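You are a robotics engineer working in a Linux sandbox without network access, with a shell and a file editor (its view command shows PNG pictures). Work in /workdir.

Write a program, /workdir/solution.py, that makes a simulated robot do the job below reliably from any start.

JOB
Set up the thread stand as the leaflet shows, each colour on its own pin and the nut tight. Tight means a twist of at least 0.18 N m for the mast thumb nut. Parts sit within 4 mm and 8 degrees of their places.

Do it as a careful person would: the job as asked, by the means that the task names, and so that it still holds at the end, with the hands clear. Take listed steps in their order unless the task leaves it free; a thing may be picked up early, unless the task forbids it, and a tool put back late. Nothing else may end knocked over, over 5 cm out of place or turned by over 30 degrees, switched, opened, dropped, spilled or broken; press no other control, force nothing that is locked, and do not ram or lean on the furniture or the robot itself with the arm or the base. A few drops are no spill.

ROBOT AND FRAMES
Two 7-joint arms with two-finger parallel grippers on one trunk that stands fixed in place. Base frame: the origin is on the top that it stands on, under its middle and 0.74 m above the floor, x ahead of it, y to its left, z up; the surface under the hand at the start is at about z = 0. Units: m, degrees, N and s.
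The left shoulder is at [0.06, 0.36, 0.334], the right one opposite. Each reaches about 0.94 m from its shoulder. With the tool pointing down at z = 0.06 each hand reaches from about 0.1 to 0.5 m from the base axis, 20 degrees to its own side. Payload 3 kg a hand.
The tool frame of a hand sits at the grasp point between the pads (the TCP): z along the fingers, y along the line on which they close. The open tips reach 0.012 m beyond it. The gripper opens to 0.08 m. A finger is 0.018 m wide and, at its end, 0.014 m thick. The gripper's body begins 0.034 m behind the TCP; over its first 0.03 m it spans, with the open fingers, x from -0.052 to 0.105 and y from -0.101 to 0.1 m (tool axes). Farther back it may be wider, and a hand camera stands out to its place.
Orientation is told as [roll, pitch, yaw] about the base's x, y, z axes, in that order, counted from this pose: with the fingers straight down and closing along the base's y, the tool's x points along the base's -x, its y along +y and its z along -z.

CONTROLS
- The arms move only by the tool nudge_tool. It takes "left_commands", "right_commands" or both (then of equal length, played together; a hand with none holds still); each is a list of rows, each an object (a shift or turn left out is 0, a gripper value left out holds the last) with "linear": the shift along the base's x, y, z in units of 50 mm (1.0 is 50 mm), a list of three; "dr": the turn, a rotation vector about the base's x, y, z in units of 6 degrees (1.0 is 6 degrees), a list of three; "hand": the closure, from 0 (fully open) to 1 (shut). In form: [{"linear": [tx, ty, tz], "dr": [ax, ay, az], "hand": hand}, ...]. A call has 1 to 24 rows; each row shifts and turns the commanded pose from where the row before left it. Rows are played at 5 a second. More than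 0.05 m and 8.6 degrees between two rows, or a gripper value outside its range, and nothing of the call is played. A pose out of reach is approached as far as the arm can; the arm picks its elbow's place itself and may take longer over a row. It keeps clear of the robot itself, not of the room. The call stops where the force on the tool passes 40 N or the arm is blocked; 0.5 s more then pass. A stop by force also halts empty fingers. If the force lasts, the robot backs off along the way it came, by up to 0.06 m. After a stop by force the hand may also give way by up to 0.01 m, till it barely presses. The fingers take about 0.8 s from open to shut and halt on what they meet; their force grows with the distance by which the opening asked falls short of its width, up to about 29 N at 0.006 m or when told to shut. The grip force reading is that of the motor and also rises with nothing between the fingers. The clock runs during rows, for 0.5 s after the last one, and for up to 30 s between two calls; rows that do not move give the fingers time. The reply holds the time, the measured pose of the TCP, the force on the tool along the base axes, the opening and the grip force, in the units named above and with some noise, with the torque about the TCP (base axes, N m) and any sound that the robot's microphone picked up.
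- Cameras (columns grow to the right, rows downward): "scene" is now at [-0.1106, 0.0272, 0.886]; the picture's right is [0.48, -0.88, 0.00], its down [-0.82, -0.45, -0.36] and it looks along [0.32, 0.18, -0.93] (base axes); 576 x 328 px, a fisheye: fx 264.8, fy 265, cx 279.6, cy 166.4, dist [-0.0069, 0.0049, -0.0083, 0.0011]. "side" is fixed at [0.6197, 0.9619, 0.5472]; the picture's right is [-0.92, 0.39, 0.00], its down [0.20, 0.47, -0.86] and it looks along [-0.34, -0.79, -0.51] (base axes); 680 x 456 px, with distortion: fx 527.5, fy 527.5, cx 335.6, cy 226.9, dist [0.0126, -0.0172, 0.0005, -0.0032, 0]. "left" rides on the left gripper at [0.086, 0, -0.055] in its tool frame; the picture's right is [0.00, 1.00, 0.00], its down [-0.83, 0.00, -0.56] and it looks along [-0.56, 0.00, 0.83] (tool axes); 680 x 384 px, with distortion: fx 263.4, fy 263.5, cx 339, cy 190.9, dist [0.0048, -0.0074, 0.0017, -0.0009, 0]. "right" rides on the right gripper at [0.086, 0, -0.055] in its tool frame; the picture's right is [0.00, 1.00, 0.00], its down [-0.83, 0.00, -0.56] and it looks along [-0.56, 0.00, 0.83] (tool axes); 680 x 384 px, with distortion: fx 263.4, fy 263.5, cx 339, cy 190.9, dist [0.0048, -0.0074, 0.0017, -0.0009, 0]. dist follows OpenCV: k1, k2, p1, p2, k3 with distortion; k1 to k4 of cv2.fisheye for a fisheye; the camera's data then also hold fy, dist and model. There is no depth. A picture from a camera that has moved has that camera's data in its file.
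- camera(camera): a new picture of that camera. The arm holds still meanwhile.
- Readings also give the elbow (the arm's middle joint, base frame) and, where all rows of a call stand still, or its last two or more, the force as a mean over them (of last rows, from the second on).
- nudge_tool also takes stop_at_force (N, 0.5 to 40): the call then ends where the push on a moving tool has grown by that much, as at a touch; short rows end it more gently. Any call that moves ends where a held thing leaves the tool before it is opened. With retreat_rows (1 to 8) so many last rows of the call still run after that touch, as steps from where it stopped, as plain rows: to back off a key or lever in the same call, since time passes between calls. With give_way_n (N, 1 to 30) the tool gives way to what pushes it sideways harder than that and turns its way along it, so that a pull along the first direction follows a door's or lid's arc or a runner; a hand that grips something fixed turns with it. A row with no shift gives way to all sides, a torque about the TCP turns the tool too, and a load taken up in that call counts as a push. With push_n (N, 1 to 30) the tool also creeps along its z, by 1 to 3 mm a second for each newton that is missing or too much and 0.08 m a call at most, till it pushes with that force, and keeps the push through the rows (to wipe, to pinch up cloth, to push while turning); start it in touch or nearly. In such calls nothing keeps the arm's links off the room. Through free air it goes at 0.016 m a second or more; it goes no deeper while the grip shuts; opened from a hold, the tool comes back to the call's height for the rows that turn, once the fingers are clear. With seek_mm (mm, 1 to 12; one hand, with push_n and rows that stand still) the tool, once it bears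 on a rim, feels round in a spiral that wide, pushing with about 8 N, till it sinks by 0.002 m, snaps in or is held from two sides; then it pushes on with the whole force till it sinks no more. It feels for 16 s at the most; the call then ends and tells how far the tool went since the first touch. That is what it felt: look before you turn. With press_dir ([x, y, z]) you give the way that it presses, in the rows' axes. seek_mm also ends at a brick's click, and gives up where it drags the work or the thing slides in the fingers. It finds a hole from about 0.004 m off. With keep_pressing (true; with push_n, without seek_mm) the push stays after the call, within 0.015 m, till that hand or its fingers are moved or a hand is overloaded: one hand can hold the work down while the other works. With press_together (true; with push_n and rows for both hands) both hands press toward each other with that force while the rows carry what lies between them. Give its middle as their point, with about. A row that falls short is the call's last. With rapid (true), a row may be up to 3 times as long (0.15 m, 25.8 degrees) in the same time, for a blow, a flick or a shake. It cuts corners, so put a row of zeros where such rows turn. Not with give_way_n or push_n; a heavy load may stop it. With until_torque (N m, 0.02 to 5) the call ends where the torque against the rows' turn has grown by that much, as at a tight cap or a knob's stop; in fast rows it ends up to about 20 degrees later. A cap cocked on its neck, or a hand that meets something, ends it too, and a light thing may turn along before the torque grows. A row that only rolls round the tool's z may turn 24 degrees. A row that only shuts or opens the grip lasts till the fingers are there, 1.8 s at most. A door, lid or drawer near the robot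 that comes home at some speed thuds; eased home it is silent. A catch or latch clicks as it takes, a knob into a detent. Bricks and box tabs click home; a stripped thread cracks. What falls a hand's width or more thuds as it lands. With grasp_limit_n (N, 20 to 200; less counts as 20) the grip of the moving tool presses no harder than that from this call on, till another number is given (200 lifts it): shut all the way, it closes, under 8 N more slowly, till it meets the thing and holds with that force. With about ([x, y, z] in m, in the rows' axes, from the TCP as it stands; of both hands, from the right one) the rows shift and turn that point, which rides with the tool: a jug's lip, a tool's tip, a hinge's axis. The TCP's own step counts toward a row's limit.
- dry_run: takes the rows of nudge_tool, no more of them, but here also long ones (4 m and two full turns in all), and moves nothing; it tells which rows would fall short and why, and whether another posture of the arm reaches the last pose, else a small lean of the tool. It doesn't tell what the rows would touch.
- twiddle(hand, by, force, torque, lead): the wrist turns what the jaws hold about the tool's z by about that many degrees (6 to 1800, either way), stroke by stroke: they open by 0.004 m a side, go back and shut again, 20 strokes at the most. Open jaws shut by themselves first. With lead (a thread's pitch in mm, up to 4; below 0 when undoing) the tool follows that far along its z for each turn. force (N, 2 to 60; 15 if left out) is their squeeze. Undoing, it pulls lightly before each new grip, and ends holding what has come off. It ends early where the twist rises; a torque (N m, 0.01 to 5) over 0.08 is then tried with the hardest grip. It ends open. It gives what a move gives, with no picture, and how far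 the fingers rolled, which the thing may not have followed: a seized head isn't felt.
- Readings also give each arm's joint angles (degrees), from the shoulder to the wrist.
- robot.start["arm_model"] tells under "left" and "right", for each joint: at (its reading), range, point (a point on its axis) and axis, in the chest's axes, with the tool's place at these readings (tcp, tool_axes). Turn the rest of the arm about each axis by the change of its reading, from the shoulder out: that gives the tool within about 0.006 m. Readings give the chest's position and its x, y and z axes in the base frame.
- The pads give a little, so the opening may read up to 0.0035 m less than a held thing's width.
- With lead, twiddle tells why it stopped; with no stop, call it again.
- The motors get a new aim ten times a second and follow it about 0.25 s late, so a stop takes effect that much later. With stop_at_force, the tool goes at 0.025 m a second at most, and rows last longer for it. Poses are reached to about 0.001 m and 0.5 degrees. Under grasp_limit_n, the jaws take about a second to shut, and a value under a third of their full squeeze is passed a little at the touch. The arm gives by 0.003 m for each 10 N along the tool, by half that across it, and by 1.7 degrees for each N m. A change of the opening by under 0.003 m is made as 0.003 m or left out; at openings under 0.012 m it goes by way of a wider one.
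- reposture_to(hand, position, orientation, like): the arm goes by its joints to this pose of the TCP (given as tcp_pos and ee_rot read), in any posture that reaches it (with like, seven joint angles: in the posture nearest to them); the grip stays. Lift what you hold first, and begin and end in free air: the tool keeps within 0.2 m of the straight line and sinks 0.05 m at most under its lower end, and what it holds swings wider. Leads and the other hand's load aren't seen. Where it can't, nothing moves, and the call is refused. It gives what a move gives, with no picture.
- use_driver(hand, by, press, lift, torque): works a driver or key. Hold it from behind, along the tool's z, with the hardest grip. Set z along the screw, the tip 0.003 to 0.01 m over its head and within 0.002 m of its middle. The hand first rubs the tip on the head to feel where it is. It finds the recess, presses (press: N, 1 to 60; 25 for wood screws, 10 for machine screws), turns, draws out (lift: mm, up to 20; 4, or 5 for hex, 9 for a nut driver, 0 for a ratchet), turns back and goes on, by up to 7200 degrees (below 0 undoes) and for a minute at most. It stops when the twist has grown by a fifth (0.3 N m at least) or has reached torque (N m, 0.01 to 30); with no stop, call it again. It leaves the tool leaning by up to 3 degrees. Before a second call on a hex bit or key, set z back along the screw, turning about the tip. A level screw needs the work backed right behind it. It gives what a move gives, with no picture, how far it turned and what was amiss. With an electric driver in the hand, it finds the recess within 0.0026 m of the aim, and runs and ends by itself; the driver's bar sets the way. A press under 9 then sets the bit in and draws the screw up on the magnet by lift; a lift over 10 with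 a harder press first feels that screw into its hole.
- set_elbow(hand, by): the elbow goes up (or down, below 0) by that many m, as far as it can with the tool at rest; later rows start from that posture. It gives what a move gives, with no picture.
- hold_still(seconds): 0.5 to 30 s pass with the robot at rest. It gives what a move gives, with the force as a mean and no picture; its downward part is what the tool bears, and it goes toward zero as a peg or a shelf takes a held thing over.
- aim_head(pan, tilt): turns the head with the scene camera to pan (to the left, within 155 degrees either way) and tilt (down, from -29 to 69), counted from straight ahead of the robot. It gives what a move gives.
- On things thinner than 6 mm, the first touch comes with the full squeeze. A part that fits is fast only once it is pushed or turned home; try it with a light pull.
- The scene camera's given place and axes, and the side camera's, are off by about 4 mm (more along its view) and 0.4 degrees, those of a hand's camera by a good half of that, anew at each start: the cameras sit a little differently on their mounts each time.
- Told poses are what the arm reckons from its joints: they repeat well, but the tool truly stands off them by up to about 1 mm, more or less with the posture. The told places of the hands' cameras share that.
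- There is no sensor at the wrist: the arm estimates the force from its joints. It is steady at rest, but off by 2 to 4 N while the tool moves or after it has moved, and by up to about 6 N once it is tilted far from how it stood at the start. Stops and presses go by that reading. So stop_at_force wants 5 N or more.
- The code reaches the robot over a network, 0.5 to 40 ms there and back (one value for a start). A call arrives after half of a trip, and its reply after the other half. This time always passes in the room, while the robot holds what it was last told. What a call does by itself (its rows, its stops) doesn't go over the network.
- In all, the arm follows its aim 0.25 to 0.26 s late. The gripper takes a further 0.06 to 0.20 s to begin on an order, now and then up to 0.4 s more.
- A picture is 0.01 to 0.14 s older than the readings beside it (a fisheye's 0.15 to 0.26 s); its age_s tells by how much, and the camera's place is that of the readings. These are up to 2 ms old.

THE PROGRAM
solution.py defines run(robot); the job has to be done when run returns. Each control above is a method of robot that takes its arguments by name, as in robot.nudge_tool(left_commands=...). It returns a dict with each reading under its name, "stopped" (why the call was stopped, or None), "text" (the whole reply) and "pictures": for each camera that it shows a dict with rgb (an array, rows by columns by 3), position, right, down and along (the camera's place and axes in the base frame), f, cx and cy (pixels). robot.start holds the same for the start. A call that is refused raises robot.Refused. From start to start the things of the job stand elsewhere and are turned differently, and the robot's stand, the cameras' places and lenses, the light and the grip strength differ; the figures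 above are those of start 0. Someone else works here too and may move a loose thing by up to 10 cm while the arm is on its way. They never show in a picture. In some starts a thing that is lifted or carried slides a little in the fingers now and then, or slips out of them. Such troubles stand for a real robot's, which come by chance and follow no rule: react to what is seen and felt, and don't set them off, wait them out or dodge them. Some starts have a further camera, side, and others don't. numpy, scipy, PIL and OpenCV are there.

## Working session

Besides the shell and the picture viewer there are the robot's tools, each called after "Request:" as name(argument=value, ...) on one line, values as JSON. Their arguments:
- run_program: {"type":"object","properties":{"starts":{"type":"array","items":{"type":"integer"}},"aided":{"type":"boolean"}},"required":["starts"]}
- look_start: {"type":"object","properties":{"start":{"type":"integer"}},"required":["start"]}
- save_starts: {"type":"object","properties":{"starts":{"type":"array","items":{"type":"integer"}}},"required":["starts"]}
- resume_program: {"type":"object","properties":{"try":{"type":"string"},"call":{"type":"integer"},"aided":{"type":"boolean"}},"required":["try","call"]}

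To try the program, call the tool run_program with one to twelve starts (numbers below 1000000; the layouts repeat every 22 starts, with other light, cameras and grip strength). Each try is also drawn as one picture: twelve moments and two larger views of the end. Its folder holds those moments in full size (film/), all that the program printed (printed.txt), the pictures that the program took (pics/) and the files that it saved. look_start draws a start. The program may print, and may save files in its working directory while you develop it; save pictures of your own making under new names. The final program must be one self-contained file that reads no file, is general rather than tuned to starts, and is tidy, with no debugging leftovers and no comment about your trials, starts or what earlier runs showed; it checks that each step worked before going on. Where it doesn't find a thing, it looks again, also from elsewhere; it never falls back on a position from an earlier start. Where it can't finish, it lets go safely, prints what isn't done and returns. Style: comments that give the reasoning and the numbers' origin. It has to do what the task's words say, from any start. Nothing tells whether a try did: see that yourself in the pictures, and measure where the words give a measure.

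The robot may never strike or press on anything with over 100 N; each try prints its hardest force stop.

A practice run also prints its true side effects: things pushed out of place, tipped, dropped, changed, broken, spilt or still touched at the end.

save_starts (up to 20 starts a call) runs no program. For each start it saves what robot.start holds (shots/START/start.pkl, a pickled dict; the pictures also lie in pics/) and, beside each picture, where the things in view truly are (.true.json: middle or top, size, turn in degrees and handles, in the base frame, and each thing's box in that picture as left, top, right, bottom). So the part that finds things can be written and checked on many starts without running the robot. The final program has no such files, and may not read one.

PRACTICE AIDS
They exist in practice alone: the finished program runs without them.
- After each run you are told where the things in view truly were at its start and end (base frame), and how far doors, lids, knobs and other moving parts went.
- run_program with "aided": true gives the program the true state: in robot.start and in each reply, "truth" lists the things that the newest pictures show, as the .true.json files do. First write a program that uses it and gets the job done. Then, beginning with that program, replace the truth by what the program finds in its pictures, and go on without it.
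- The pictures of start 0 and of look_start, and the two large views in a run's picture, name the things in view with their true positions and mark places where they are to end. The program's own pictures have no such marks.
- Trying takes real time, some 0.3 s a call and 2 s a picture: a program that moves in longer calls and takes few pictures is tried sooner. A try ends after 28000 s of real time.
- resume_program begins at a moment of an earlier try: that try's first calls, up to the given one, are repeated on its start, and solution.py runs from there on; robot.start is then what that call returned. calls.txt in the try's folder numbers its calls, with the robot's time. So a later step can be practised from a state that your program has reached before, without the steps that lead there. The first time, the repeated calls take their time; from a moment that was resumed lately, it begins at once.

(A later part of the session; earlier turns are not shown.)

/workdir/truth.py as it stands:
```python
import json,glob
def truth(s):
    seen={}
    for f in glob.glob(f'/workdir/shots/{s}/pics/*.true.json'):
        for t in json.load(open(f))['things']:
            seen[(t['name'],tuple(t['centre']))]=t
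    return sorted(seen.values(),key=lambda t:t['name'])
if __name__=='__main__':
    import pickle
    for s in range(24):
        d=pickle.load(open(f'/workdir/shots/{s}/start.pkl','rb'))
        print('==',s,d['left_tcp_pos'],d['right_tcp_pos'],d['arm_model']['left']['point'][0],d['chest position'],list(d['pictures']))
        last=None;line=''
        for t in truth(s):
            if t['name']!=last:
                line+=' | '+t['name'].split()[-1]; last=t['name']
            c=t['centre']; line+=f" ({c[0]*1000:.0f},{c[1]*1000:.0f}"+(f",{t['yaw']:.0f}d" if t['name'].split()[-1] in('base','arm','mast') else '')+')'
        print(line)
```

```bash
cd /workdir/dev; cat drop.py; cat /tmp/mc.py; cat fake.py
```

```text
"""Offline states for recovery planning: stage(layout, shape) = job just before the last part of that shape goes on."""
from offl import *
import json
from truth import truth
def stage(n,shape,base=None):
    st=pickle.load(open(f'/workdir/shots/{n%22}/start.pkl','rb'))
    j=Job.__new__(Job);j.world=World(st);j.steps=leaflet();j.seats=[a for b in j.steps for a in b];j.tried=Counter();j.load=None;j.hand='left'
    j.cameras={h:Camera() for h in HANDS}
    j.world.parts=[Part(SH[a],p) for a,p in pickle.load(open(f'/tmp/lay{n%22}.pkl','rb')) if a!='mast']
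    m=[t for t in truth(n%22) if 'mast' in t['name']][0];mast=Part(MAST,pose([*m['centre'][:2],.009],about_z(m['yaw']*DEG+np.pi/2)))
    j.world.parts.append(mast);j.world.furnish(mast)
    for p in j.world.parts:
        p.score=1
        if tilt(p.pose)<14*DEG: p.pose=levelled(p.pose)
    j.parked={}
    for h in HANDS:
        side=1 if h=='left' else -1;arm=j.world.arms[h]
        q,_=arm.postures_for(pose([.46,side*.64,.28],TOOL_DOWN)[None]);j.parked[h]=q[np.argmin(arm.strain(q))]
    j.posture=lambda hand:j.parked[hand]
    last=[s for s in j.seats if s.shape is shape][0 if shape is ARM else -1]
    for s in j.seats[:j.seats.index(last)]:
        s.part=j.loose(s.shape)[0];s.part.pose=j.place_of(s)
    return j,j.loose(shape)[0],last
def lay(part,x,y,level,tl,yaw):
    axes=about_z(yaw*DEG)@about_y(tl*DEG)
    part.pose=pose([*(np.array([x,y])-(axes@UP)[:2]*part.shape.height/2),level+SAG-(part.shape.bulk@axes[2]).min()],axes)
def pview(run,name,cam=None,gap=.08):
    d=glob.glob(f'/workdir/runs/{run}*')[0]+'/pics/'+name;p=json.load(open(d+'.json'));p['rgb']=cv2.imread(d+'.png')[...,::-1].copy()
    told=pose(p['position'],turn(turn_of(np.c_[p['right'],p['down'],p['along']])))
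    return View(p,cam or Camera(),told@inverse(MOUNT),gap)
def fallen(seed):
    """A random rest pose after a slip: half of them rolled up against something."""
    g=np.random.default_rng(seed);shape=[HOLDER,CONE,NUT,SPACER,CONE,HOLDER,PAD,ARM,MAST,NUT][seed%10];n=int(g.integers(22))
    j,p,seat=stage(n,shape);w=j.world;base=j.known(BASE)[0];rest=w.rest.pose[:2,3]
    solids=np.r_[w.obstacles(p),w.body];plate=base.solids()[:1]
    def level(x,y):
        pt=np.array([[x,y,.004]])
        return .014 if inside(pt,plate)[0] else .008 if inside(pt,w.floors[1:])[0] or (y>rest[1]+.43 and -.275<x-rest[0]<.01) else 0
    def free(): return room_left(carry(p.pose[None],p.shape.bulk),solids)[0]>0 and room_left(carry(p.pose[None],p.shape.bulk),w.floors)[0]>-.001
    for _ in range(500):
        a=p0=p.middle[:2] if _==0 else p0
        x,y=a+g.random()*(base.pose[:2,3]-a)+g.normal(0,.05,2)
        tl={PAD:0,ARM:0,NUT:g.choice([90,90,180,0]),SPACER:g.choice([90,90,0]),MAST:90}.get(shape,FALLEN.get(shape,[0])[0]);yaw=g.uniform(0,360)
        lay(p,x,y,level(x,y),tl,yaw)
        if not free(): continue
        if tl and tl<170 and shape is not MAST:
            d=np.array([-np.sin(yaw*DEG),np.cos(yaw*DEG)])*g.choice([-1,1])*.002
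            for _ in range(int(g.exponential(.12)/.002)):
                keep=p.pose;lv=level(x+d[0],y+d[1])
                if lv>level(x,y): break
                lay(p,x+d[0],y+d[1],lv,tl,yaw)
                if room_left(carry(p.pose[None],p.shape.bulk),solids)[0]<=0: p.pose=keep;break
                x,y=x+d[0],y+d[1]
        if x>0.05 and y>rest[1]-.28: return j,p,seat,n
    return fallen(seed+10000)
def where(j,p): 
    b=j.known(BASE)[0];return f"{p.shape.name} mid {(p.middle*1e3).round()} tilt {tilt(p.pose)/DEG:.0f} axis {np.degrees(np.arctan2(*p.pose[1::-1,0 if p.shape is ARM else 2])):.0f} | rel rest {((p.middle-j.world.rest.pose[:3,3])[:2]*1e3).round()} rel base {((p.middle-b.pose[:3,3])[:2]*1e3).round()}"
from drop import *
bad=[]
def cases():
    for seed in map(int,sys.argv[1:]):
        if seed==-1: j,p,seat=stage(232,HOLDER);lay(p,.715,-.2735,0,97,0);yield seed,j,p,12
        elif seed==-2: j,p,seat=stage(235,CONE);lay(p,.520,.366,0,95,-84.3);yield seed,j,p,15
        else: j,p,seat,n=fallen(seed);yield seed,j,p,n
for seed,j,p,n in cases():
    t=time.process_time();j.world.brush=3*BRUSH;H=any_grips(j.world,p);t1=time.process_time()-t
    ok=j.can_take(p,H)
    print(seed,'OK ' if ok else 'NO ',len(H),f'{H[0][0]:.1f}' if H else '','L',n,where(j,p),f'{t1:.1f}s {time.process_time()-t:.1f}s',flush=True)
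"""Kinematic stand-in for the robot + perfect perception: tests planning only."""
from tools import *
import lib
from truth import truth
SH={s.name:s for s in (BASE,MAST,ARM,PAD,HOLDER,CONE,SPACER,NUT)}
class _P(pickle.Pickler):
    def persistent_id(s,o): return o.name if isinstance(o,Shape) and o.name in SH else None
class _U(pickle.Unpickler):
    def persistent_load(s,i): return SH[i]
    def find_class(s,m,n): return super().find_class('fake' if m=='__main__' else m,n)
def dump(o,f): _P(open(f,'wb')).dump(o)
def load(f): return _U(open(f,'rb')).load()
class Fake:
    class Refused(Exception): pass
    def __init__(s,n):
        s.start=pickle.load(open(f'/workdir/shots/{n}/start.pkl','rb'));s.w=World(s.start);s.r=dict(s.start);s.log=[]
        s.q={h:np.radians(s.r[h+'_joint angles'])*s.w.arms[h].signs for h in HANDS};s.nsw=0;s.calls=0
    def tool(s,h): return pose(s.r[h+'_tcp_pos'],Rotation.from_euler('xyz',s.r[h+'_ee_rot'],degrees=True).as_matrix()@TOOL_DOWN)
    def put(s,h,T):
        s.r=dict(s.r);s.r['stopped']=None;s.r[h+'_tcp_pos']=T[:3,3];s.r[h+'_ee_rot']=Rotation.from_matrix(T[:3,:3]@TOOL_DOWN).as_euler('xyz',degrees=True)
        s.r[h+'_joint angles']=np.degrees(s.q[h]*s.w.arms[h].signs);s.calls+=1;return s.r
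    def nudge_tool(s,**k):
        h='left' if 'left_commands' in k else 'right';T=s.tool(h);rows=k[h+'_commands'];assert len(rows)<=24
        for r in rows:
            d=np.array(r.get('linear',[0,0,0]))*.05;w=np.array(r.get('dr',[0,0,0]))*6*DEG
            assert np.linalg.norm(d)<=.05 and (np.linalg.norm(w)<8.6*DEG or 'push_n' in k),r
            T=pose(T[:3,3]+d,turn(w)@T[:3,:3]);q,ok=s.w.arms[h].solve(s.q[h][None],T,rounds=4);s.q[h]=q[0]
            if not ok[0] and np.linalg.norm(s.w.arms[h].tools(q)[0][:3,3]-T[:3,3])>.002: print('   !! unreachable',h,T[:3,3]*1e3,np.degrees(q[0]))
            if 'hand' in r: s.r=dict(s.r);s.r[h+'_finger_gap']=.08*(1-r['hand']) if r['hand']<1 else s.width
        if 'push_n' in k: T=shifted(T,-UP*.004)
        return s.put(h,T)
    def hold_still(s,seconds): return s.r
    def twiddle(s,**k): return dict(s.r,stopped='rose to the torque')
    def dry_run(s,**k): return {'text':'ok'}
    def reposture_to(s,hand,position,orientation,like):
        s.q[hand]=np.radians(like)*s.w.arms[hand].signs;s.nsw+=1;return s.put(hand,s.w.arms[hand].tools(s.q[hand][None])[0])
class FJ(Job):
    def __init__(s,n):
        super().__init__(Fake(n));s.n=n;s.lay=[Part(SH[a],p) for a,p in pickle.load(open(f'/tmp/lay{n%22}.pkl','rb')) if a!='mast']
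        m=[t for t in truth(n%22) if 'mast' in t['name']][0];s.lay.append(Part(MAST,pose([*m['centre'][:2],.008],about_z(m['yaw']*DEG))))
        for p in s.lay:
            p.score=1
            if tilt(p.pose)<14*DEG: p.pose=levelled(p.pose)
        s.line=''
    def look(s):
        class V: tool=s.tool;camera=s.cameras[s.hand];screens=np.zeros((0,18,4))
        return V()
    def find(s,shape,views,area=None):
        if not s.known(shape): s.world.parts+=[p for p in s.lay if p.shape is shape]
        for p in s.known(shape): p.pose=shifted(p.pose,-UP*min(0,room_left(carry(p.pose[None],p.shape.bulk),s.world.floors)[0]))
    def calibrate(s,a,v): [(s.use(h),s.views_round(s.known(BASE)[0].middle,a)) for h in (s.hand,other_hand(s.hand))]
    def find_mast(s,v):
        m=s.lay[-1];s.use('right');s.views_round(m.middle,.28);s.world.parts.append(m);s.world.furnish(m)
    def watch(s,v): pass
    def track(s,a,b): pass
    def look_at_load(s): return s.look()
    def sits(s,a,b): return True
    def choose(s,seats):
        try: return super().choose(seats)
        except Mishap as e:
            for p,seat in s.pairs(seats):
                print('   NOWAY',desc(p),'rel mast',(p.pose[:2,3]-s.world.rest.pose[:2,3])*1e3)
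                pickle.dump((s.world,s.parked,p,seat),open(f'/tmp/noway{s.n}{p.shape.name[:3]}.pkl','wb'))
                p.pose=pose([*s.free_spots(p)[0]]);return super().choose(seats)
    def take(s,plan):
        s.robot.width=plan.width;t=time.process_time();n=s.robot.nsw
        super().take(plan)
        s.line+=f" {plan.part.shape.name[:3]}{'' if plan.seat else '*'}{plan.hand[0].upper()}{plan.cost:.1f}"+(f"/{(180-tilt(s.hold)/DEG):.0f}" if tilt(s.hold)<177*DEG else '')
lib.settle=lambda *a,**k:(1,1);lib.support=lambda *a,**k:(1,1)
import builtins
lib.print=lambda t:None if t.endswith('is on.') else builtins.print('  ',t)
if __name__=='__main__':
  for n in map(int,sys.argv[1:]):
    t=time.process_time();j=FJ(n)
    try: j.do();j.park()
    except (Mishap,Unfinished) as e: print('  FAIL',e)
    print(n,j.line,'| swings',j.robot.nsw,'calls',j.robot.calls,f'{time.process_time()-t:.0f}s',flush=True)
```

```bash
cd /workdir/dev; cat src/9a_watch.py
```

```text
# ------------------------------------------------------------- keeping watch

# In the order in which they are searched for: what is tall hides what is low.
COUNTS = {BASE: 1, MAST: 1, CONE: 4, HOLDER: 4, ARM: 2, PAD: 4, NUT: 1, SPACER: 1}
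GONE, DOUBTFUL = 0.3, 0.4  # a part that the picture supports less than this is not, or may not be, where it was
STRIPS = {'right': (-0.42, -0.22, -0.02), 'left': (0.08, 0.3, 0.52)}  # y of the overview's pictures
# The threads, on a cone's shoulder: brightness against the table, and blue against green.
THREADS = {'black cone': (0.19, 1.05), 'green cone': (0.29, 0.61), 'khaki cone': (0.66, 0.71), 'white cone': (0.9, 1.0)}
SHOULDER = Shape.circle(18.5, 101.6, count=24)[0]
# How far a part may be from where it is thought to be: in the jaws (tool's axes), the mast in its
# socket, and a part on its pin.
IN_HAND = [1.5 * MM, MM, 1.5 * MM, 0.5 * DEG, 2 * DEG, DEG]
IN_SOCKET = [1.5 * MM, 1.5 * MM, 0.7 * MM, 0.5 * DEG, 0.5 * DEG, 2 * DEG]
ON_PIN = [1.5 * MM, 1.5 * MM, 4 * MM, DEG, DEG, 4 * DEG]
# Where fits begin (mm): for a load, along the tool's x and z; for the mast's top, along its x and y.
SLIDES = [(0, 0), (0, 4), (4, 0), (-4, 0), (0, -4), (0, 8), (0, 14), (0, 20), (0, 27), (0, 34)]
SWAYS = [(0, 0), (2.5, 0), (-2.5, 0), (0, 2.5), (0, -2.5)]


def around(point, reach):
    return point[0] - reach, point[0] + reach, point[1] - reach, point[1] + reach


def thread_misfit(cone, name):
    level, blue = np.median(cone.tints, axis=0) if cone.tints else THREADS[name]
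    return (np.log(level / THREADS[name][0]) / 0.3) ** 2 + ((blue - THREADS[name][1]) / 0.08) ** 2


class Watch(Rig):
    """Finds the parts, and keeps track of them."""

    def __init__(self, robot):
        super().__init__(robot)
        self.steps = leaflet()
        self.seats = [seat for step in self.steps for seat in step]
        self.overviews = 0
        self.astray = False  # the stand has been missed at its place

    def known(self, shape):
        return [part for part in self.world.parts if part.shape is shape]

    def loose(self, shape):
        return [part for part in self.known(shape) if all(seat.part is not part for seat in self.seats)]

    def carrier(self, seat):
        return self.known(seat.carrier)[0]

    def place_of(self, seat):
        return self.carrier(seat).pose @ seat.local

    def in_view(self, part):
        """What may hide a part; a load is among each picture's own screens."""
        return [other for other in self.world.parts + self.world.screens if other is not part and other is not self.load]

    def relocate(self, part, frame):
        """All that is on the stand moves with the base, and what is on the mast with that."""
        change = frame @ inverse(part.pose)
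        for seat in self.seats:
            if seat.part and part.shape in (BASE, seat.carrier):
                seat.part.pose = change @ seat.part.pose
        part.pose = frame

    def views_from(self, stations):
        """A picture from each list of alternative tool poses, as far as the arm gets there."""
        views = []
        for tools in stations:
            try:
                self.go_to_any(tools)
                views.append(self.look())
            except Mishap as mishap:
                print(f'A picture is left out: {mishap}')
        return views

    def overview(self, hand, pitch):
        """Pictures of this hand's half of the table, from other places each time."""
        dx, dy = -0.05 * np.sin(2.4 * self.overviews), 0.06 * np.sin(1.3 * self.overviews)
        x = 0.5 - 0.18 * pitch / 20 + dx
        self.use(hand)
        self.set_gap(0.08)
        strips = sorted(STRIPS[hand], key=lambda y: abs(y - self.tool[1, 3]))
        return self.views_from([[viewpoint((x + ahead, share * y + dy, 0), 0.41 - pitch * MM + higher, pitch=pitch)
                                 for share in (1, 0.85) for ahead in (0, 0.05) for higher in (0, 0.03)]
                                for y in strips])

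    def overviews_by_both(self):
        """Steeply down, which shows the flat parts best; aslant, for the tall ones; and back toward the robot."""
        pitches = (20, 0, 40)
        rows = [{pitch: self.overview(hand, pitch) for pitch in sorted(pitches)} for hand in (self.hand, other_hand(self.hand))]
        self.overviews += 1
        return [view for pitch in pitches for row in rows for view in row[pitch]]

    def views_round(self, point, away):
        """Two pictures of a spot, with the hand turned far apart; or, near the robot, from over either side."""
        return self.views_from([[viewpoint(point, away + more, side * yaw) for more in (0, 0.05, 0.1) for yaw in (60, 80, 40, 20)]
                                + [viewpoint(point + [0.03, side * aside, 0], 0.35, pitch=34) for aside in (0.12, 0.06)]
                                for side in (1, -1)])

    def find(self, shape, views, area=TABLE):
        """Add those parts of a shape that are missing, as far as the pictures show them."""
        count, others, found = COUNTS[shape] - len(self.known(shape)), self.in_view(None), []
        if shape in (CONE, ARM):  # these are laid out on the left: those pictures first, to save time
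            views = sorted(views, key=lambda view: view.camera is not self.cameras['left'])
        # A leaning part is sought only near where one was lost. In a single picture, too much passes for one.
        for tilts in filter(None, [(0,), FALLEN.get(shape), area != TABLE and LEANING.get(shape)][:len(views)]):
            doubt = shape is NUT and tilts is FALLEN[NUT]  # from afar, a nut on its side passes for a standing one
            if count and (doubt or sum(part.score > SURE for part in found) < count):
                found = distinct(found + search(shape, count, views, others, self.world, area, tilts))[:count]
        if found and shape in self.world.lost:
            found[0].tints = self.world.lost.pop(shape).tints
        for part in found:  # seen from afar, a part may seem to be sunk into the table
            sunk = min(0, room_left(carry(part.pose[None], part.shape.bulk), self.world.floors)[0])
            part.pose = shifted(part.pose, -UP * sunk)
        self.world.parts += found
        for view in views if shape is CONE else []:
            self.note_threads(view)

    def note_threads(self, view):
        for cone in self.loose(CONE):
            spots = carry(cone.pose, SHOULDER)
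            spots = spots[view.sees(spots, solids_of(self.world.parts))]
            if len(spots) > 8 and tilt(cone.pose) < 20 * DEG:
                rgb = np.median(view.colours(spots), axis=0) + 1
                cone.tints.append((rgb.mean() / view.light, rgb[2] / rgb[1]))

    def calibrate(self, away, views):
        """Fit each camera's offset on its mount, together with the base, which it sees from two more
        sides for this. Those pictures are added to the views."""
        base = self.known(BASE)[0]
        for hand in (self.hand, other_hand(self.hand)):
            self.use(hand)
            for view in self.views_round(base.middle, away):
                self.watch(view)
                views.append(view)
            own = [view for view in views if view.camera is self.cameras[hand]]
            fit(base, own, self.in_view(base), LEVEL, (8, 6, 4, 3, 2, 2),
                prior=at_height(levelled(base.pose), 0), camera=self.cameras[hand])

    def find_mast(self, views):
        """Its rest stands at the back, well to the right of the base. Straight edges of other things
        may pass for it, so it has to be borne out from two more sides."""
        area, refuted = (0.3, TABLE[1], TABLE[2], self.known(BASE)[0].pose[1, 3] - 0.12), []
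        for _ in range(3):
            for mast in search(MAST, 1, views, self.world.parts + refuted, self.world, area):
                self.use('right')
                near, rest = self.views_round(mast.middle, 0.28), Part(RACK, mast.pose)
                if near and settle(mast, near, self.world.parts + [rest], self.world)[0] > FOUND:
                    self.world.parts.append(mast)
                    self.world.furnish(mast)
                    return
                refuted.append(mast)

    def survey(self):
        """Find the base and calibrate on it; find the mast, which tells where the furniture is;
        calibrate from nearer by; and find the rest."""
        for self.hand in HANDS:  # a hand may start close to the wall or low over the mast
            self.feel_to(pose([min(self.tool[0, 3], 0.5), self.tool[1, 3], 0.29], self.tool[:3, :3]))
        self.use(other_hand(self.hand))
        while not self.known(MAST):
            if self.overviews == 3:
                raise Unfinished('the base or the mast was not found')
            views = self.overviews_by_both()
            of_base = views.copy()
            self.find(BASE, views)
            if self.known(BASE):
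                self.calibrate(0.38, of_base)  # from there, the hand is over all that might be in the way
                self.find_mast(sorted(views, key=lambda view: view.tool[2, 2]))  # the slanting views first
        self.calibrate(0.25, of_base)
        for _ in range(2):
            for shape in COUNTS:
                self.find(shape, views)
            if len(self.world.parts) == sum(COUNTS.values()) or self.overviews > 1:
                break
            views = self.overviews_by_both()

    def hunt(self, shape, wanted):
        """Look for a part where it was lost; and all over the table, if fewer are at hand than are wanted."""
        if shape in self.world.lost:
            spot = self.world.lost[shape].middle * [1, 1, 0]
            spot[0] = np.clip(spot[0], 0.2, 0.5)
            self.use('left' if spot[1] > 0 else 'right')
            self.set_gap(0.08)
            above = [viewpoint(spot + [ahead, 0, 0], away, pitch=34) for away in (0.33, 0.38) for ahead in (0, 0.05)]
            self.find(shape, self.views_from([above]) + self.views_round(spot, 0.3), around(spot, 0.2))
        for _ in range(2):
            if len(self.loose(shape)) < wanted:
                self.find(shape, self.overviews_by_both())
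        if len(self.loose(shape)) < wanted:
            raise Unfinished(f'a {shape.name} was not found')

    def hunt_stand(self):
        """Look all over the table for the base, which takes along all that is on it."""
        base, self.astray = self.known(BASE)[0], False
        others = [part for shape in COUNTS for part in self.loose(shape) if part is not base]
        for again in search(BASE, 1, self.overviews_by_both(), others, self.world):
            self.relocate(base, again.pose)

    def watch(self, view):
        """Follow those loose things in the picture that someone has moved."""
        for part in [part for shape in COUNTS for part in self.loose(shape) if part is not self.load]:
            if distance(part.pose, view.pose) > 0.42:
                continue
            others = self.in_view(part)
            score, shown = best_fit(Part(part.shape, part.pose), [view], others, [(part.pose, LEVEL, 0)], (5, 3, 2), 1.3)
            if shown > 0.5 and score < DOUBTFUL:
                for again in search(part.shape, 1, [view], others, self.world, around(part.middle, 0.13)):
                    if again.score > score + 0.25:
                        self.relocate(part, again.pose)
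        self.note_threads(view)

    def sighting(self, part, views, starts, spread, needed=True):
        """Where close pictures show a part of the stand; None if they show too little of it."""
        probe, trials = Part(part.shape, None), [(start, spread, 0) for start in starts]
        score, shown = best_fit(probe, views, self.in_view(part), trials, (8, 5, 3, 2, 2), 1.5, enough=0.75)
        self.astray = needed and score < GONE and shown > 0.3 * len(views)
        if self.astray:
            raise Mishap(f'the {part.shape.name} is not where it was')
        return probe.pose if score > GONE and shown > 0.25 else None

    def track(self, seat, views):
        """Fit the base to close pictures; and for a seat on the mast, which has play in its socket,
        also the mast. Once a guide arm hides it, that arm's middle tells where its top is."""
        base = self.known(BASE)[0]
        frame = self.sighting(base, views, [levelled(base.pose)], LEVEL, needed=seat.carrier is BASE)
        if frame is not None:
            self.relocate(base, frame)
        if seat.carrier is MAST:
            socket, *arms = [other for other in self.seats[:self.seats.index(seat)] if other.shape in (MAST, ARM)]
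            upright = self.place_of(socket)
            mark, start = (arms[-1].part, upright @ arms[-1].local) if arms else (socket.part, upright)
            sways = [pose(np.array([x, y, 0]) * MM, about_z(yaw * DEG)) for yaw in (0, 2.5, -2.5) for x, y in SWAYS]
            frame = self.sighting(mark, views, [start @ sway for sway in sways], IN_SOCKET)
            if frame is not None:
                self.relocate(socket.part, shifted(upright, (frame - start)[:3, 3]) if arms else frame)

    def look_at_load(self):
        """A picture, from which the load's place in the jaws is measured: it may have slid."""
        view, tool = self.look(), self.tool
        # The foam pads squash; the fingers' own pads give 1.4 mm on them.
        part = Part(PAD.squeezed(self.gap + 1.4 * MM, self.grasp[:3, 1]) if self.load.shape is PAD else self.load.shape, None)
        slides = [pose(np.array([x, 0, z]) * MM, about_y(angle * DEG))
                  for angle in (0, 8, -8, 16, -16) for x, z in SLIDES]
        holds = [self.grasp, self.hold] + [self.grasp @ inverse(slide) for slide in slides[1:]]
        trials = [(tool @ inverse(hold), (tool[:3, :3], IN_HAND), 0.05 * (index == 0)) for index, hold in enumerate(holds)]
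        self.load.score, _ = best_fit(part, [view], [], trials, (8, 5, 3, 2, 2), slack=1.5, enough=SURE)
        if part.score < GONE:
            raise Mishap(f'the {part.shape.name} is not seen in the jaws')
        self.load.pose, self.hold = part.pose, inverse(part.pose) @ tool
        view.screens = np.r_[view.screens, part.solids()]
        return view

    def sits(self, seat, views):
        """Fit the seat's part, at any height on its pin. True if it is home: within the job's 4 mm,
        or well within them by a single picture, which can't tell a shift from a change of height."""
        part, place = seat.part, self.place_of(seat)
        trials = [(shifted(place, UP * height), ON_PIN, 0.1 * (height == 0))
                  for height in np.arange(0, seat.entry, 5 * MM)]
        score, _ = best_fit(part, views, self.in_view(part), trials, (6, 4, 3, 2), 1.5, enough=SURE)
        if score < GONE or distance(part.pose, place) > (4 if len(views) > 1 else 2.5) * MM:
            return False
        part.pose = place
        return True
```

```bash
cd /workdir/dev; cat src/8_rig.py; cat src/4_search.py
```

```text
# --------------------------------------------------------------------- moves

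TOUCH = 7  # N; the force reading is off by up to 4 N in motion
GENTLE = 3 * MM  # a row's length on the way down: the blow at a touch grows with the speed
BERTHS = [(0.46, 0.64), (0.44, 0.56), (0.38, 0.5), (0.44, 0.45)]  # for the idle hand: as far out as there is room
LENS, GAZE = np.array([0.086, 0, -0.055]), unit(np.array([-0.56, 0, 0.83]))  # of a hand camera


class Mishap(Exception):
    """A step didn't go as planned; it may be tried again."""


class Refusal(Mishap):
    """The controller won't go this way; nothing has moved."""


def viewpoint(target, away, yaw=0, pitch=0):
    """The tool pose whose camera looks at the target; at a pitch of 34 degrees it looks straight down."""
    axes = about_z(yaw * DEG) @ about_y(pitch * DEG) @ TOOL_DOWN
    return pose(np.array(target) - axes @ (LENS + away * GAZE), axes)


def rows_along(poses):
    shifts = np.diff(poses[:, :3, 3], axis=0) / 0.05
    turns = turn_of(poses[1:, :3, :3] @ poses[:-1, :3, :3].swapaxes(1, 2)) / (6 * DEG)
    return [{'linear': shift, 'dr': swing} for shift, swing in zip(shifts.tolist(), turns.tolist())]


class Rig:
    """The robot. One hand works at a time, while the other is parked."""

    def __init__(self, robot):
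        self.robot, self.readings = robot, robot.start
        self.world = World(robot.start)
        self.cameras = {hand: Camera() for hand in HANDS}
        self.hand, self.parked = None, {}
        self.load, self.width = None, None  # the part in the hand, and its width between the fingers
        self.grasp, self.hold = None, None  # the tool's pose in its frame: when it was taken, and now

    @property
    def tool(self):
        axes = Rotation.from_euler('xyz', self.readings[f'{self.hand}_ee_rot'], degrees=True).as_matrix()
        return pose(self.readings[f'{self.hand}_tcp_pos'], axes @ TOOL_DOWN)

    @property
    def gap(self):
        return self.readings[f'{self.hand}_finger_gap']

    @property
    def cloud(self):
        """The points of the hand and its load, in the tool's frame."""
        points = hand_points(self.gap)
        return np.r_[points, carry(inverse(self.hold), self.load.shape.bulk)] if self.load else points

    def posture(self, hand):
        return np.radians(self.readings[f'{hand}_joint angles']) * self.world.arms[hand].signs

    def planner(self):
        return Planner(self.world, self.hand, self.posture(other_hand(self.hand)), self.load)

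    def shun(self, postures):
        self.world.shun(self.hand, postures, self.posture(other_hand(self.hand)))

    def call(self, control, **arguments):
        """Use a control of the robot; returns why it was stopped, or None."""
        try:
            self.readings = getattr(self.robot, control)(**arguments)
        except self.robot.Refused as refusal:
            if 'like' in arguments:
                self.shun(strides(self.posture(self.hand), np.radians(arguments['like']) * self.world.arms[self.hand].signs, 0.2))
            raise Refusal(f'{control} was refused: {refusal}') from refusal
        if self.load:
            self.load.pose = self.tool @ inverse(self.hold)
        return self.readings['stopped']

    def nudge(self, rows, **options):
        return self.act('nudge_tool', **{f'{self.hand}_commands': rows}, **options)

    def act(self, control, **arguments):
        """The same, and see that the load is still there."""
        stopped = self.call(control, **arguments)
        if self.load and stopped:
            self.call('hold_still', seconds=1.2)  # jaws that have lost their load need this long to shut
        # They may have shut on a pin or on the mast's tenon instead; or on a cone's neck, which still holds it.
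        if self.load and self.gap < min(0.65 * self.width, 0.02):
            part = self.load
            self.release()
            self.world.forget(part)
            raise Mishap(f'the {part.shape.name} has slipped out of the fingers')
        return stopped

    def move(self, poses, **options):
        """Go through the poses and let the arm settle. The rows are counted from the measured
        pose, which takes out what friction has left of the last move."""
        for first in range(0, len(poses), 20):
            path = np.r_[[self.tool], leg(self.tool, poses[first], 0.045), poses[first + 1:first + 20]]
            stopped = self.nudge(rows_along(path)[:22] + [{}] * 2, **options)
            if stopped:
                return stopped
            if distance(self.tool, path[-1]) > 8 * MM:
                self.shun(self.posture(self.hand)[None])
                raise Mishap(f'the {self.hand} arm fell short')
        return None

    def go_straight(self, goal):
        stopped = distance(self.tool, goal) > 3 * MM and self.move(leg(self.tool, goal))
        if stopped:
            raise Mishap(f'the {self.hand} arm was stopped: {stopped}')

    def feel_to(self, goal, step=STEP, force=TOUCH):
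        """Go straight and slowly, up to a touch. True if it got there."""
        if goal[2, 3] < self.tool[2, 3] - 5 * MM:
            step = min(step, GENTLE)
        return not self.move(leg(self.tool, goal, step), stop_at_force=force)

    def set_gap(self, gap):
        if abs(gap - self.gap) > 2 * MM:
            self.nudge([{'hand': float(np.clip(1 - gap / 0.08, 0, 1))}, {}, {}])

    def release(self):
        self.load = None
        self.set_gap(opening(self.width))

    def go_by_joints(self, posture):
        arm = self.world.arms[self.hand]
        tool = arm.tools(posture[None])[0]
        angles = Rotation.from_matrix(tool[:3, :3] @ TOOL_DOWN).as_euler('xyz', degrees=True)
        return self.act('reposture_to', hand=self.hand, position=tool[:3, 3].tolist(),
                        orientation=angles.tolist(), like=np.degrees(posture * arm.signs).tolist())

    def cross(self, postures):
        """Go through the postures; if the arm is stopped, it draws back to the last one."""
        for posture in postures:
            before, stopped = self.posture(self.hand), self.go_by_joints(posture)
            if stopped:
                self.go_by_joints(before)
                raise Mishap(f'the {self.hand} arm was stopped: {stopped}')

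    def within_reach(self, goal):
        rows = rows_along(np.r_[[self.tool], leg(self.tool, goal)])
        return 'fall short' not in self.robot.dry_run(**{f'{self.hand}_commands': rows})['text']

    def approach(self, options, level=0.0, extra_cost=None):
        """Go to the station of the best of these options, and return its pose."""
        for attempt in range(4):  # where the controller has kept the arm from a way, another is planned
            margins = self.world.margins.copy()
            try:
                return self.try_approach(options, level, extra_cost, straight=attempt == 0)
            except Mishap as mishap:
                if (margins == self.world.margins).all() and not isinstance(mishap, Refusal):
                    raise
        raise Mishap(f'the {self.hand} arm is kept from going there')

    def try_approach(self, options, level, extra_cost, straight):
        planner, cloud = self.planner(), self.cloud
        extra_cost = extra_cost or (lambda posture: 0.1 * abs(posture - self.posture(self.hand)).sum())
        stances = sorted(planner.stances(options, cloud, level), key=lambda way: way[0] + extra_cost(way[2]))
        for _, index, posture in stances[:6]:
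            goal, top = options[index].tool, station(options[index], cloud, level)
            here, high = planner.way_out(self.posture(self.hand), self.tool, cloud)
            route = planner.route(here, planner.way_out(posture, top, cloud)[0], cloud, straight)
            if route is not None:
                self.go_straight(high)
                self.cross(route)
                self.go_straight(top)
                if distance(top, goal) < MM or self.within_reach(goal):
                    return goal
        raise Mishap(f'the {self.hand} arm finds no way there')

    def go_to_any(self, tools):
        """Go to the first of these poses in free air that can be reached."""
        solids = np.r_[self.world.obstacles(self.load), LOOSE[None]]
        free = np.flatnonzero(room_left(carry(np.array(tools), self.cloud), solids) > ROOMY)
        self.approach([Option(0.4 * rank, tools[index], UP) for rank, index in enumerate(free)])

    def park(self):
        side = 1 if self.hand == 'left' else -1
        self.go_to_any([pose([x, side * y, z], TOOL_DOWN) for x, y in BERTHS for z in (0.28, 0.32)])
        self.parked[self.hand] = self.posture(self.hand)

    def use(self, hand):
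        if hand != self.hand:
            self.hand = other_hand(hand)
            self.park()
            self.hand = hand

    def look(self):
        picture = self.robot.camera(camera=self.hand)['pictures'][self.hand]
        return View(picture, self.cameras[self.hand], self.tool, self.gap)


# -------------------------------------------------------------------- search

TILE = 0.09  # the table is searched in squares; a part looks much the same within one
TABLE = (0.02, 0.62, -0.72, 0.78)  # x and y ranges in which the arms can get at a part
BOARD_TOP, SLAT_TOP = 8 * MM, 15 * MM  # most parts are laid out on two boards, the guide arms on slats
SAG = MM  # the arms reckon everything about this much too high
# How far a fit may shift and turn a part.
RESTING = [0.02, 0.02, 0.005, 8 * DEG, 8 * DEG, 10 * DEG]
STANDING = [0.02, 0.02, 0.5 * MM, 0.1 * DEG, 0.1 * DEG, 10 * DEG]
LEVEL = [0.02, 0.02, MM, 0.3 * DEG, 0.3 * DEG, 10 * DEG]
SQUARE = [0.02, 0.02, 0.5 * MM, 0.1 * DEG, 0.1 * DEG, 0.1 * DEG]
FOUND, SURE = 0.52, 0.65  # a part's support is 0.6 to 0.95; clutter reaches 0.3, rarely 0.5
# The tilts, in degrees, of a part that has fallen over (tipped by its taper; the nut may also rest on
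# the rims of collar and knob), and of one that leans on something.
FALLEN = {HOLDER: (97, 180), CONE: (95, 180), MAST: (90,), SPACER: (90,), NUT: (90, 55, 180)}
LEANING = {PAD: (15, 30, 45), HOLDER: (25, 55, 75, 115), CONE: (20, 60, 80, 110), SPACER: (30, 60),
           MAST: (20, 50, 65, 80, 100, 115), ARM: (8, 18, 30, 45, 60), NUT: (30, 120, 150)}


def resting_poses(shape, tilts):
    """The part at these tilts and facing every way, on z = 0 and with its colour over the origin."""
    step = {BASE: 4, ARM: 3, MAST: 3, CONE: 10}.get(shape, 15)  # degrees, for a miss of 3 mm at its ends
    ways = []
    for angle in tilts:
        span = 360 if angle % 180 or shape is BASE else 180 if shape is ARM else 1
        ways += [about_z(yaw * DEG) @ about_y(angle * DEG) for yaw in range(0, span, step)]
    middle = shape.spots.mean(axis=0) if shape is BASE else UP * shape.height / 2
    return [pose([*-(axes @ middle)[:2], -(shape.bulk @ axes[2]).min()], axes) for axes in ways]


def candidates(shape, ways, view, area, world):
    """The best places of each tile by the coarse search in one view, as (score, pose)."""
    found, eye = [], view.pose[:3, 3]
    layers = view.search_layers()
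    for x in np.arange(area[0] + TILE / 2, area[1] + TILE / 2, TILE):
        for y in np.arange(area[2] + TILE / 2, area[3] + TILE / 2, TILE):
            low = {BASE: 0, ARM: 12 * MM}.get(shape, 5 * MM)  # near enough to the table, the boards and the plate
            for level in [low] + [level for level in world.levels([x, y], TILE / 2) if level > 0.02]:
                corners = np.r_[Shape.corners(TILE / 2, TILE / 2, level, (x, y)), [[x, y, level]]]
                pixels = view.pixels(carry(inverse(view.pose), corners))
                if (not view.inside(pixels).any() or np.hypot(x - eye[0], y - eye[1]) > 1.4 * (eye[2] - level)
                        or inside(corners, world.fixtures).all()):
                    continue
                if shape.colour in ('red', 'blue'):  # rare colours: most tiles can be passed over
                    near, far = np.clip([pixels.min(axis=0) - 30, pixels.max(axis=0) + 30], 0, 9999).astype(int)
                    if layers[BINS + COLOURS.index(shape.colour), near[1]:far[1], near[0]:far[0]].max(initial=0) < 0.5:
                        continue
                best = []
                for way in ways:
                    part = Part(shape, shifted(way, [x, y, level]))
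                    shifts, scores = slide(view, part, TILE / 2, 3 * MM)
                    for _ in range(2):
                        peak = scores.argmax()
                        best.append((scores[peak], part.pose, shifts[peak]))
                        scores[abs(shifts - shifts[peak]).max(axis=1) < 0.022] = 0
                best.sort(key=lambda entry: -entry[0])
                found += [(score, shifted(frame, shift)) for score, frame, shift in best[:4]]
    return sorted(found, key=lambda entry: -entry[0])


def overlap(part, solids):
    """Whether a good share of the part would lie inside these solids."""
    core = 0.7 * part.shape.bulk + 0.3 * UP * part.shape.height / 2
    return part.shape is not BASE and inside(carry(part.pose, core), solids).mean() > 0.15


def lowest(part):
    return carry(part.pose, part.shape.bulk)[:, 2].min()


def levelled(frame):
    axis = frame[:3, 2] * np.sign(frame[2, 2])
    return pose(frame[:3, 3], turn(np.cross(axis, UP) / np.sinc(angle_between(axis, UP) / np.pi)) @ frame[:3, :3])


def best_fit(part, views, others, trials, reaches=(4, 3, 2, 2), slack=1.0, enough=2.0):
    """Fit from each (start pose, spread, bonus) and keep the best; returns its support. A middling
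    fit may have caught a neighbouring edge, so it is enough only after more starts have been tried."""
    best = None
    for index, (start, spread, bonus) in enumerate(trials):
        part.pose = start
        fit(part, views, others, spread, reaches)
        score, shown = support(part, views, others, slack)
        if best is None or score + bonus > best[0]:
            best = score + bonus, part.pose, score, shown
        if best[2] > max(enough, 0.92 - 0.025 * index):
            break
    _, part.pose, part.score, shown = best
    return part.score, shown


def on_level(part, level, eye):
    """The part's pose, moved along the line of sight till it rests on that level."""
    sight = part.middle - eye
    return shifted(part.pose, sight / sight[2] * (level - lowest(part)))


def settle(part, views, others, world):
    """Fit a part that rests somewhere. A picture tells little about its distance, and a flat part's
    rims are easily mixed up into a false tilt; so it is preferred as standing level on a floor."""
    trials, eye = [(part.pose, RESTING, 0)], views[0].pose[:3, 3]
    levels = [level for level in world.levels(part.middle) if abs(level - lowest(part)) < 0.012]
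    if part.shape is BASE:
        trials = [(part.pose, LEVEL, 0)]
    elif part.shape is MAST and part.pose[0, 0] + part.pose[2, 2] > 1.95:  # its rest holds it square to the table
        trials = [(pose([part.pose[0, 3] + ahead, part.pose[1, 3], BOARD_TOP + SAG]), SQUARE, 0) for ahead in (0, 3 * MM, -3 * MM)]
    elif abs(part.pose[2, 2]) > np.cos(25 * DEG):
        favour = max(0.08, 2.4 * MM / part.shape.radius)  # the smaller it is, the less its tilt shows
        ends = [levelled(part.pose)]
        if part.shape is NUT:  # from straight above, it looks much the same on its head
            ends.append(ends[0] @ pose(UP * NUT.height, about_y(np.pi)))
        trials += [(on_level(Part(part.shape, end), level, eye), STANDING,
                    favour + 0.08 * min(0, end[2, 2]) - abs(level - lowest(part)) / 0.2) for end in ends for level in levels]
    else:
        trials += [(on_level(part, level, eye), RESTING, 0) for level in levels if abs(level - lowest(part)) > 3 * MM]
    return best_fit(part, views, others, trials, (6, 4, 3, 2), slack=1.5 if part.shape is BASE else 1)


def search(shape, count, views, others, world, area=TABLE, tilts=(0,)):
    """Up to count parts of a shape that are not among the others, best first."""
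    ways, found, tried = resting_poses(shape, tilts), [], {view.camera: [] for view in views}
    taken = np.r_[world.fixtures, solids_of(others)]
    least = FOUND if world.rest else 0.8 * FOUND  # base and mast are sought before the cameras are well calibrated
    for view in views:
        budget = 2 * count + 2 + 2 * len(tilts)
        own = [view] + [other for other in views if other.camera is view.camera and other is not view]  # the arms differ by 2 mm
        for score, frame in candidates(shape, ways, view, area, world):
            part = Part(shape, frame)
            if budget == 0 or score < 0.08:
                break
            if (overlap(part, np.r_[taken, solids_of([known for known in found if known.score > SURE])])
                    or any(distance(frame, old) < 5 * MM and abs(frame - old).max() < 0.05 for old in tried[view.camera])):
                continue
            budget -= 1
            tried[view.camera].append(frame)
            fit(part, [view], others, LEVEL, reaches=(6, 4, 3) if shape is BASE else (3,))
            score, shown = settle(part, own, others, world)
            rests = any(-7 * MM < lowest(part) - level < 0.02 for level in world.levels(part.middle, 0.05))
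            if (score > least and shown > min(1.15, 0.5 * len(own)) and rests and not overlap(part, taken)
                    and angle_between(part.pose[:3, 2], frame[:3, 2]) < 25 * DEG):
                found.append(part)
        found = distinct(found)
        if sum(part.score > SURE for part in found) >= count:
            break
    return found[:count]


def distinct(parts):
    """The parts, best first, without those that stand where a better one does."""
    kept = []
    for part in sorted(parts, key=lambda part: -part.score):
        if not any(np.linalg.norm(part.middle - known.middle) < 0.018 or overlap(part, known.solids()) for known in kept):
            kept.append(part)
    return kept
```

```bash
cd /workdir; ls runs | tail -15; for n in 232 235 240; do d=$(ls -d runs/044*${n}* 2>/dev/null | head -1); echo "== $d"; cat $d/printed.txt | head -50; done; cat dev/mkres.py; cat dev/build.py
```

```text
043_start227
043_start228
043_start229
043_start230
043_start231
044_start232
044_start233
044_start234
044_start235
044_start236
044_start237
044_start238
044_start239
044_start240
044_start241
== runs/044_start232
Once more: the holder has slipped out of the fingers.
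Once more: no way is found to take a holder.
Once more: no way is found to take a holder.
Once more: no way is found to take a holder.
Stopping: no way is found to take a holder.
Not done: holder for khaki, mast, black cone, white cone, green cone, khaki cone, lower guide arm, spacer, upper guide arm, nut, tightening the nut.
== runs/044_start235
Once more: the cone has slipped out of the fingers.
Once more: no way is found to take a cone.
Once more: no way is found to take a cone.
Once more: no way is found to take a cone.
Stopping: no way is found to take a cone.
Not done: black cone, lower guide arm, spacer, upper guide arm, nut, tightening the nut.
== runs/044_start240
Once more: things have changed round a cone.
Once more: the nut has slipped out of the fingers.
Once more: the left arm is kept from going there.
Once more: the nut has slipped out of the fingers.
Once more: the nut has slipped out of the fingers.
Once more: no way is found to take a nut.
Once more: things have changed round a nut.
Once more: no way is found to take a nut.
Once more: the hand met something on its way down to a nut.
Once more: things have changed round a nut.
Once more: no way is found to take a nut.
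Once more: the hand met something on its way down to a nut.
Once more: things have changed round a nut.
Stopping: the tries are used up.
Not done: nut, tightening the nut.
"""python3 mkres.py RUN LOOK HAND 'python code run on job j before do_step' -> solution.py that resumes with the state at that look"""
import sys,base64,subprocess
from tools import *
name,n,hand=sys.argv[1],int(sys.argv[2]),sys.argv[3];code=sys.argv[4] if len(sys.argv)>4 else ''
r=Run(name);s=int(r.dir.split('start')[-1]);st=pickle.load(open(f'/workdir/shots/{s%22}/start.pkl','rb'))
first=next(k for k in sorted(r.L) if any(a=='mast' for a,_,_ in r.L[k]['parts']))
tints={}
j=job_at(r,first);j.hand=None
last=max(k for k in r.L if k<=n)
j=job_at(r,n)
for k in range(first,n):
    if r.L[k]['hand']=='left' or k<30:
        try: j.note_threads(r[k][0])
        except Exception as e: pass
state=dict(start={k:st[k] for k in ('arm_model','chest position','chest axes')},mast=[p for a,p,_ in r.L[first]['parts'] if a=='mast'][0],
  parts=[(p.shape.name,p.pose,p.tints,p is j.load) for p in j.world.parts],hand=hand,hold=r.L[n]['hold'],
  cams={h:[(l['offset'],l['gains']) for k,l in r.L.items() if l['hand']==h][-1] for h in HANDS})
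extra=open('dbg.py').read()+f'''
import base64
_S = pickle.loads(base64.b64decode({base64.b64encode(pickle.dumps(state))!r}))
_SH = {{s.name: s for s in COUNTS}}
def _resume(j):
    j.hand = _S['hand']; j.world.furnish(Part(MAST, _S['mast'])); j.overviews = 1
    for h in HANDS: j.cameras[h].offset, j.cameras[h].gains = _S['cams'][h]
    for a, p, t, load in _S['parts']:
        q = Part(_SH[a], p); q.tints = t; q.score = .8; j.world.parts.append(q)
        if load: j.load = q; j.hold = j.grasp = j._h0 = _S['hold']; j.width = j.gap
    for s in j.seats:
        if j.known(s.carrier):
            s.part = next((p for p in j.known(s.shape) if p is not j.load and np.linalg.norm((p.pose - j.place_of(s))[:3, 3]) < .008), None)
    j.parked[other_hand(j.hand)] = j.posture(other_hand(j.hand))
    exec({code!r})
Watch.survey = _resume
_winit = World.__init__
World.__init__ = lambda s, start: _winit(s, dict(_S['start'], **{{k: start[k] for k in _S['start'] if k in start}}))
'''
open('/tmp/res_extra.py','w').write(extra);subprocess.run(['python3','build.py','/tmp/res_extra.py'])
import glob,sys
src=''.join(open(f).read() for f in sorted(glob.glob('/workdir/dev/src/[0-9]*.py')))
open('/workdir/dev/lib.py','w').write(src)
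if len(sys.argv)>1:
    extra='' if sys.argv[1]=='final' else open(sys.argv[1]).read()
    open('/workdir/solution.py','w').write(src+extra)
```

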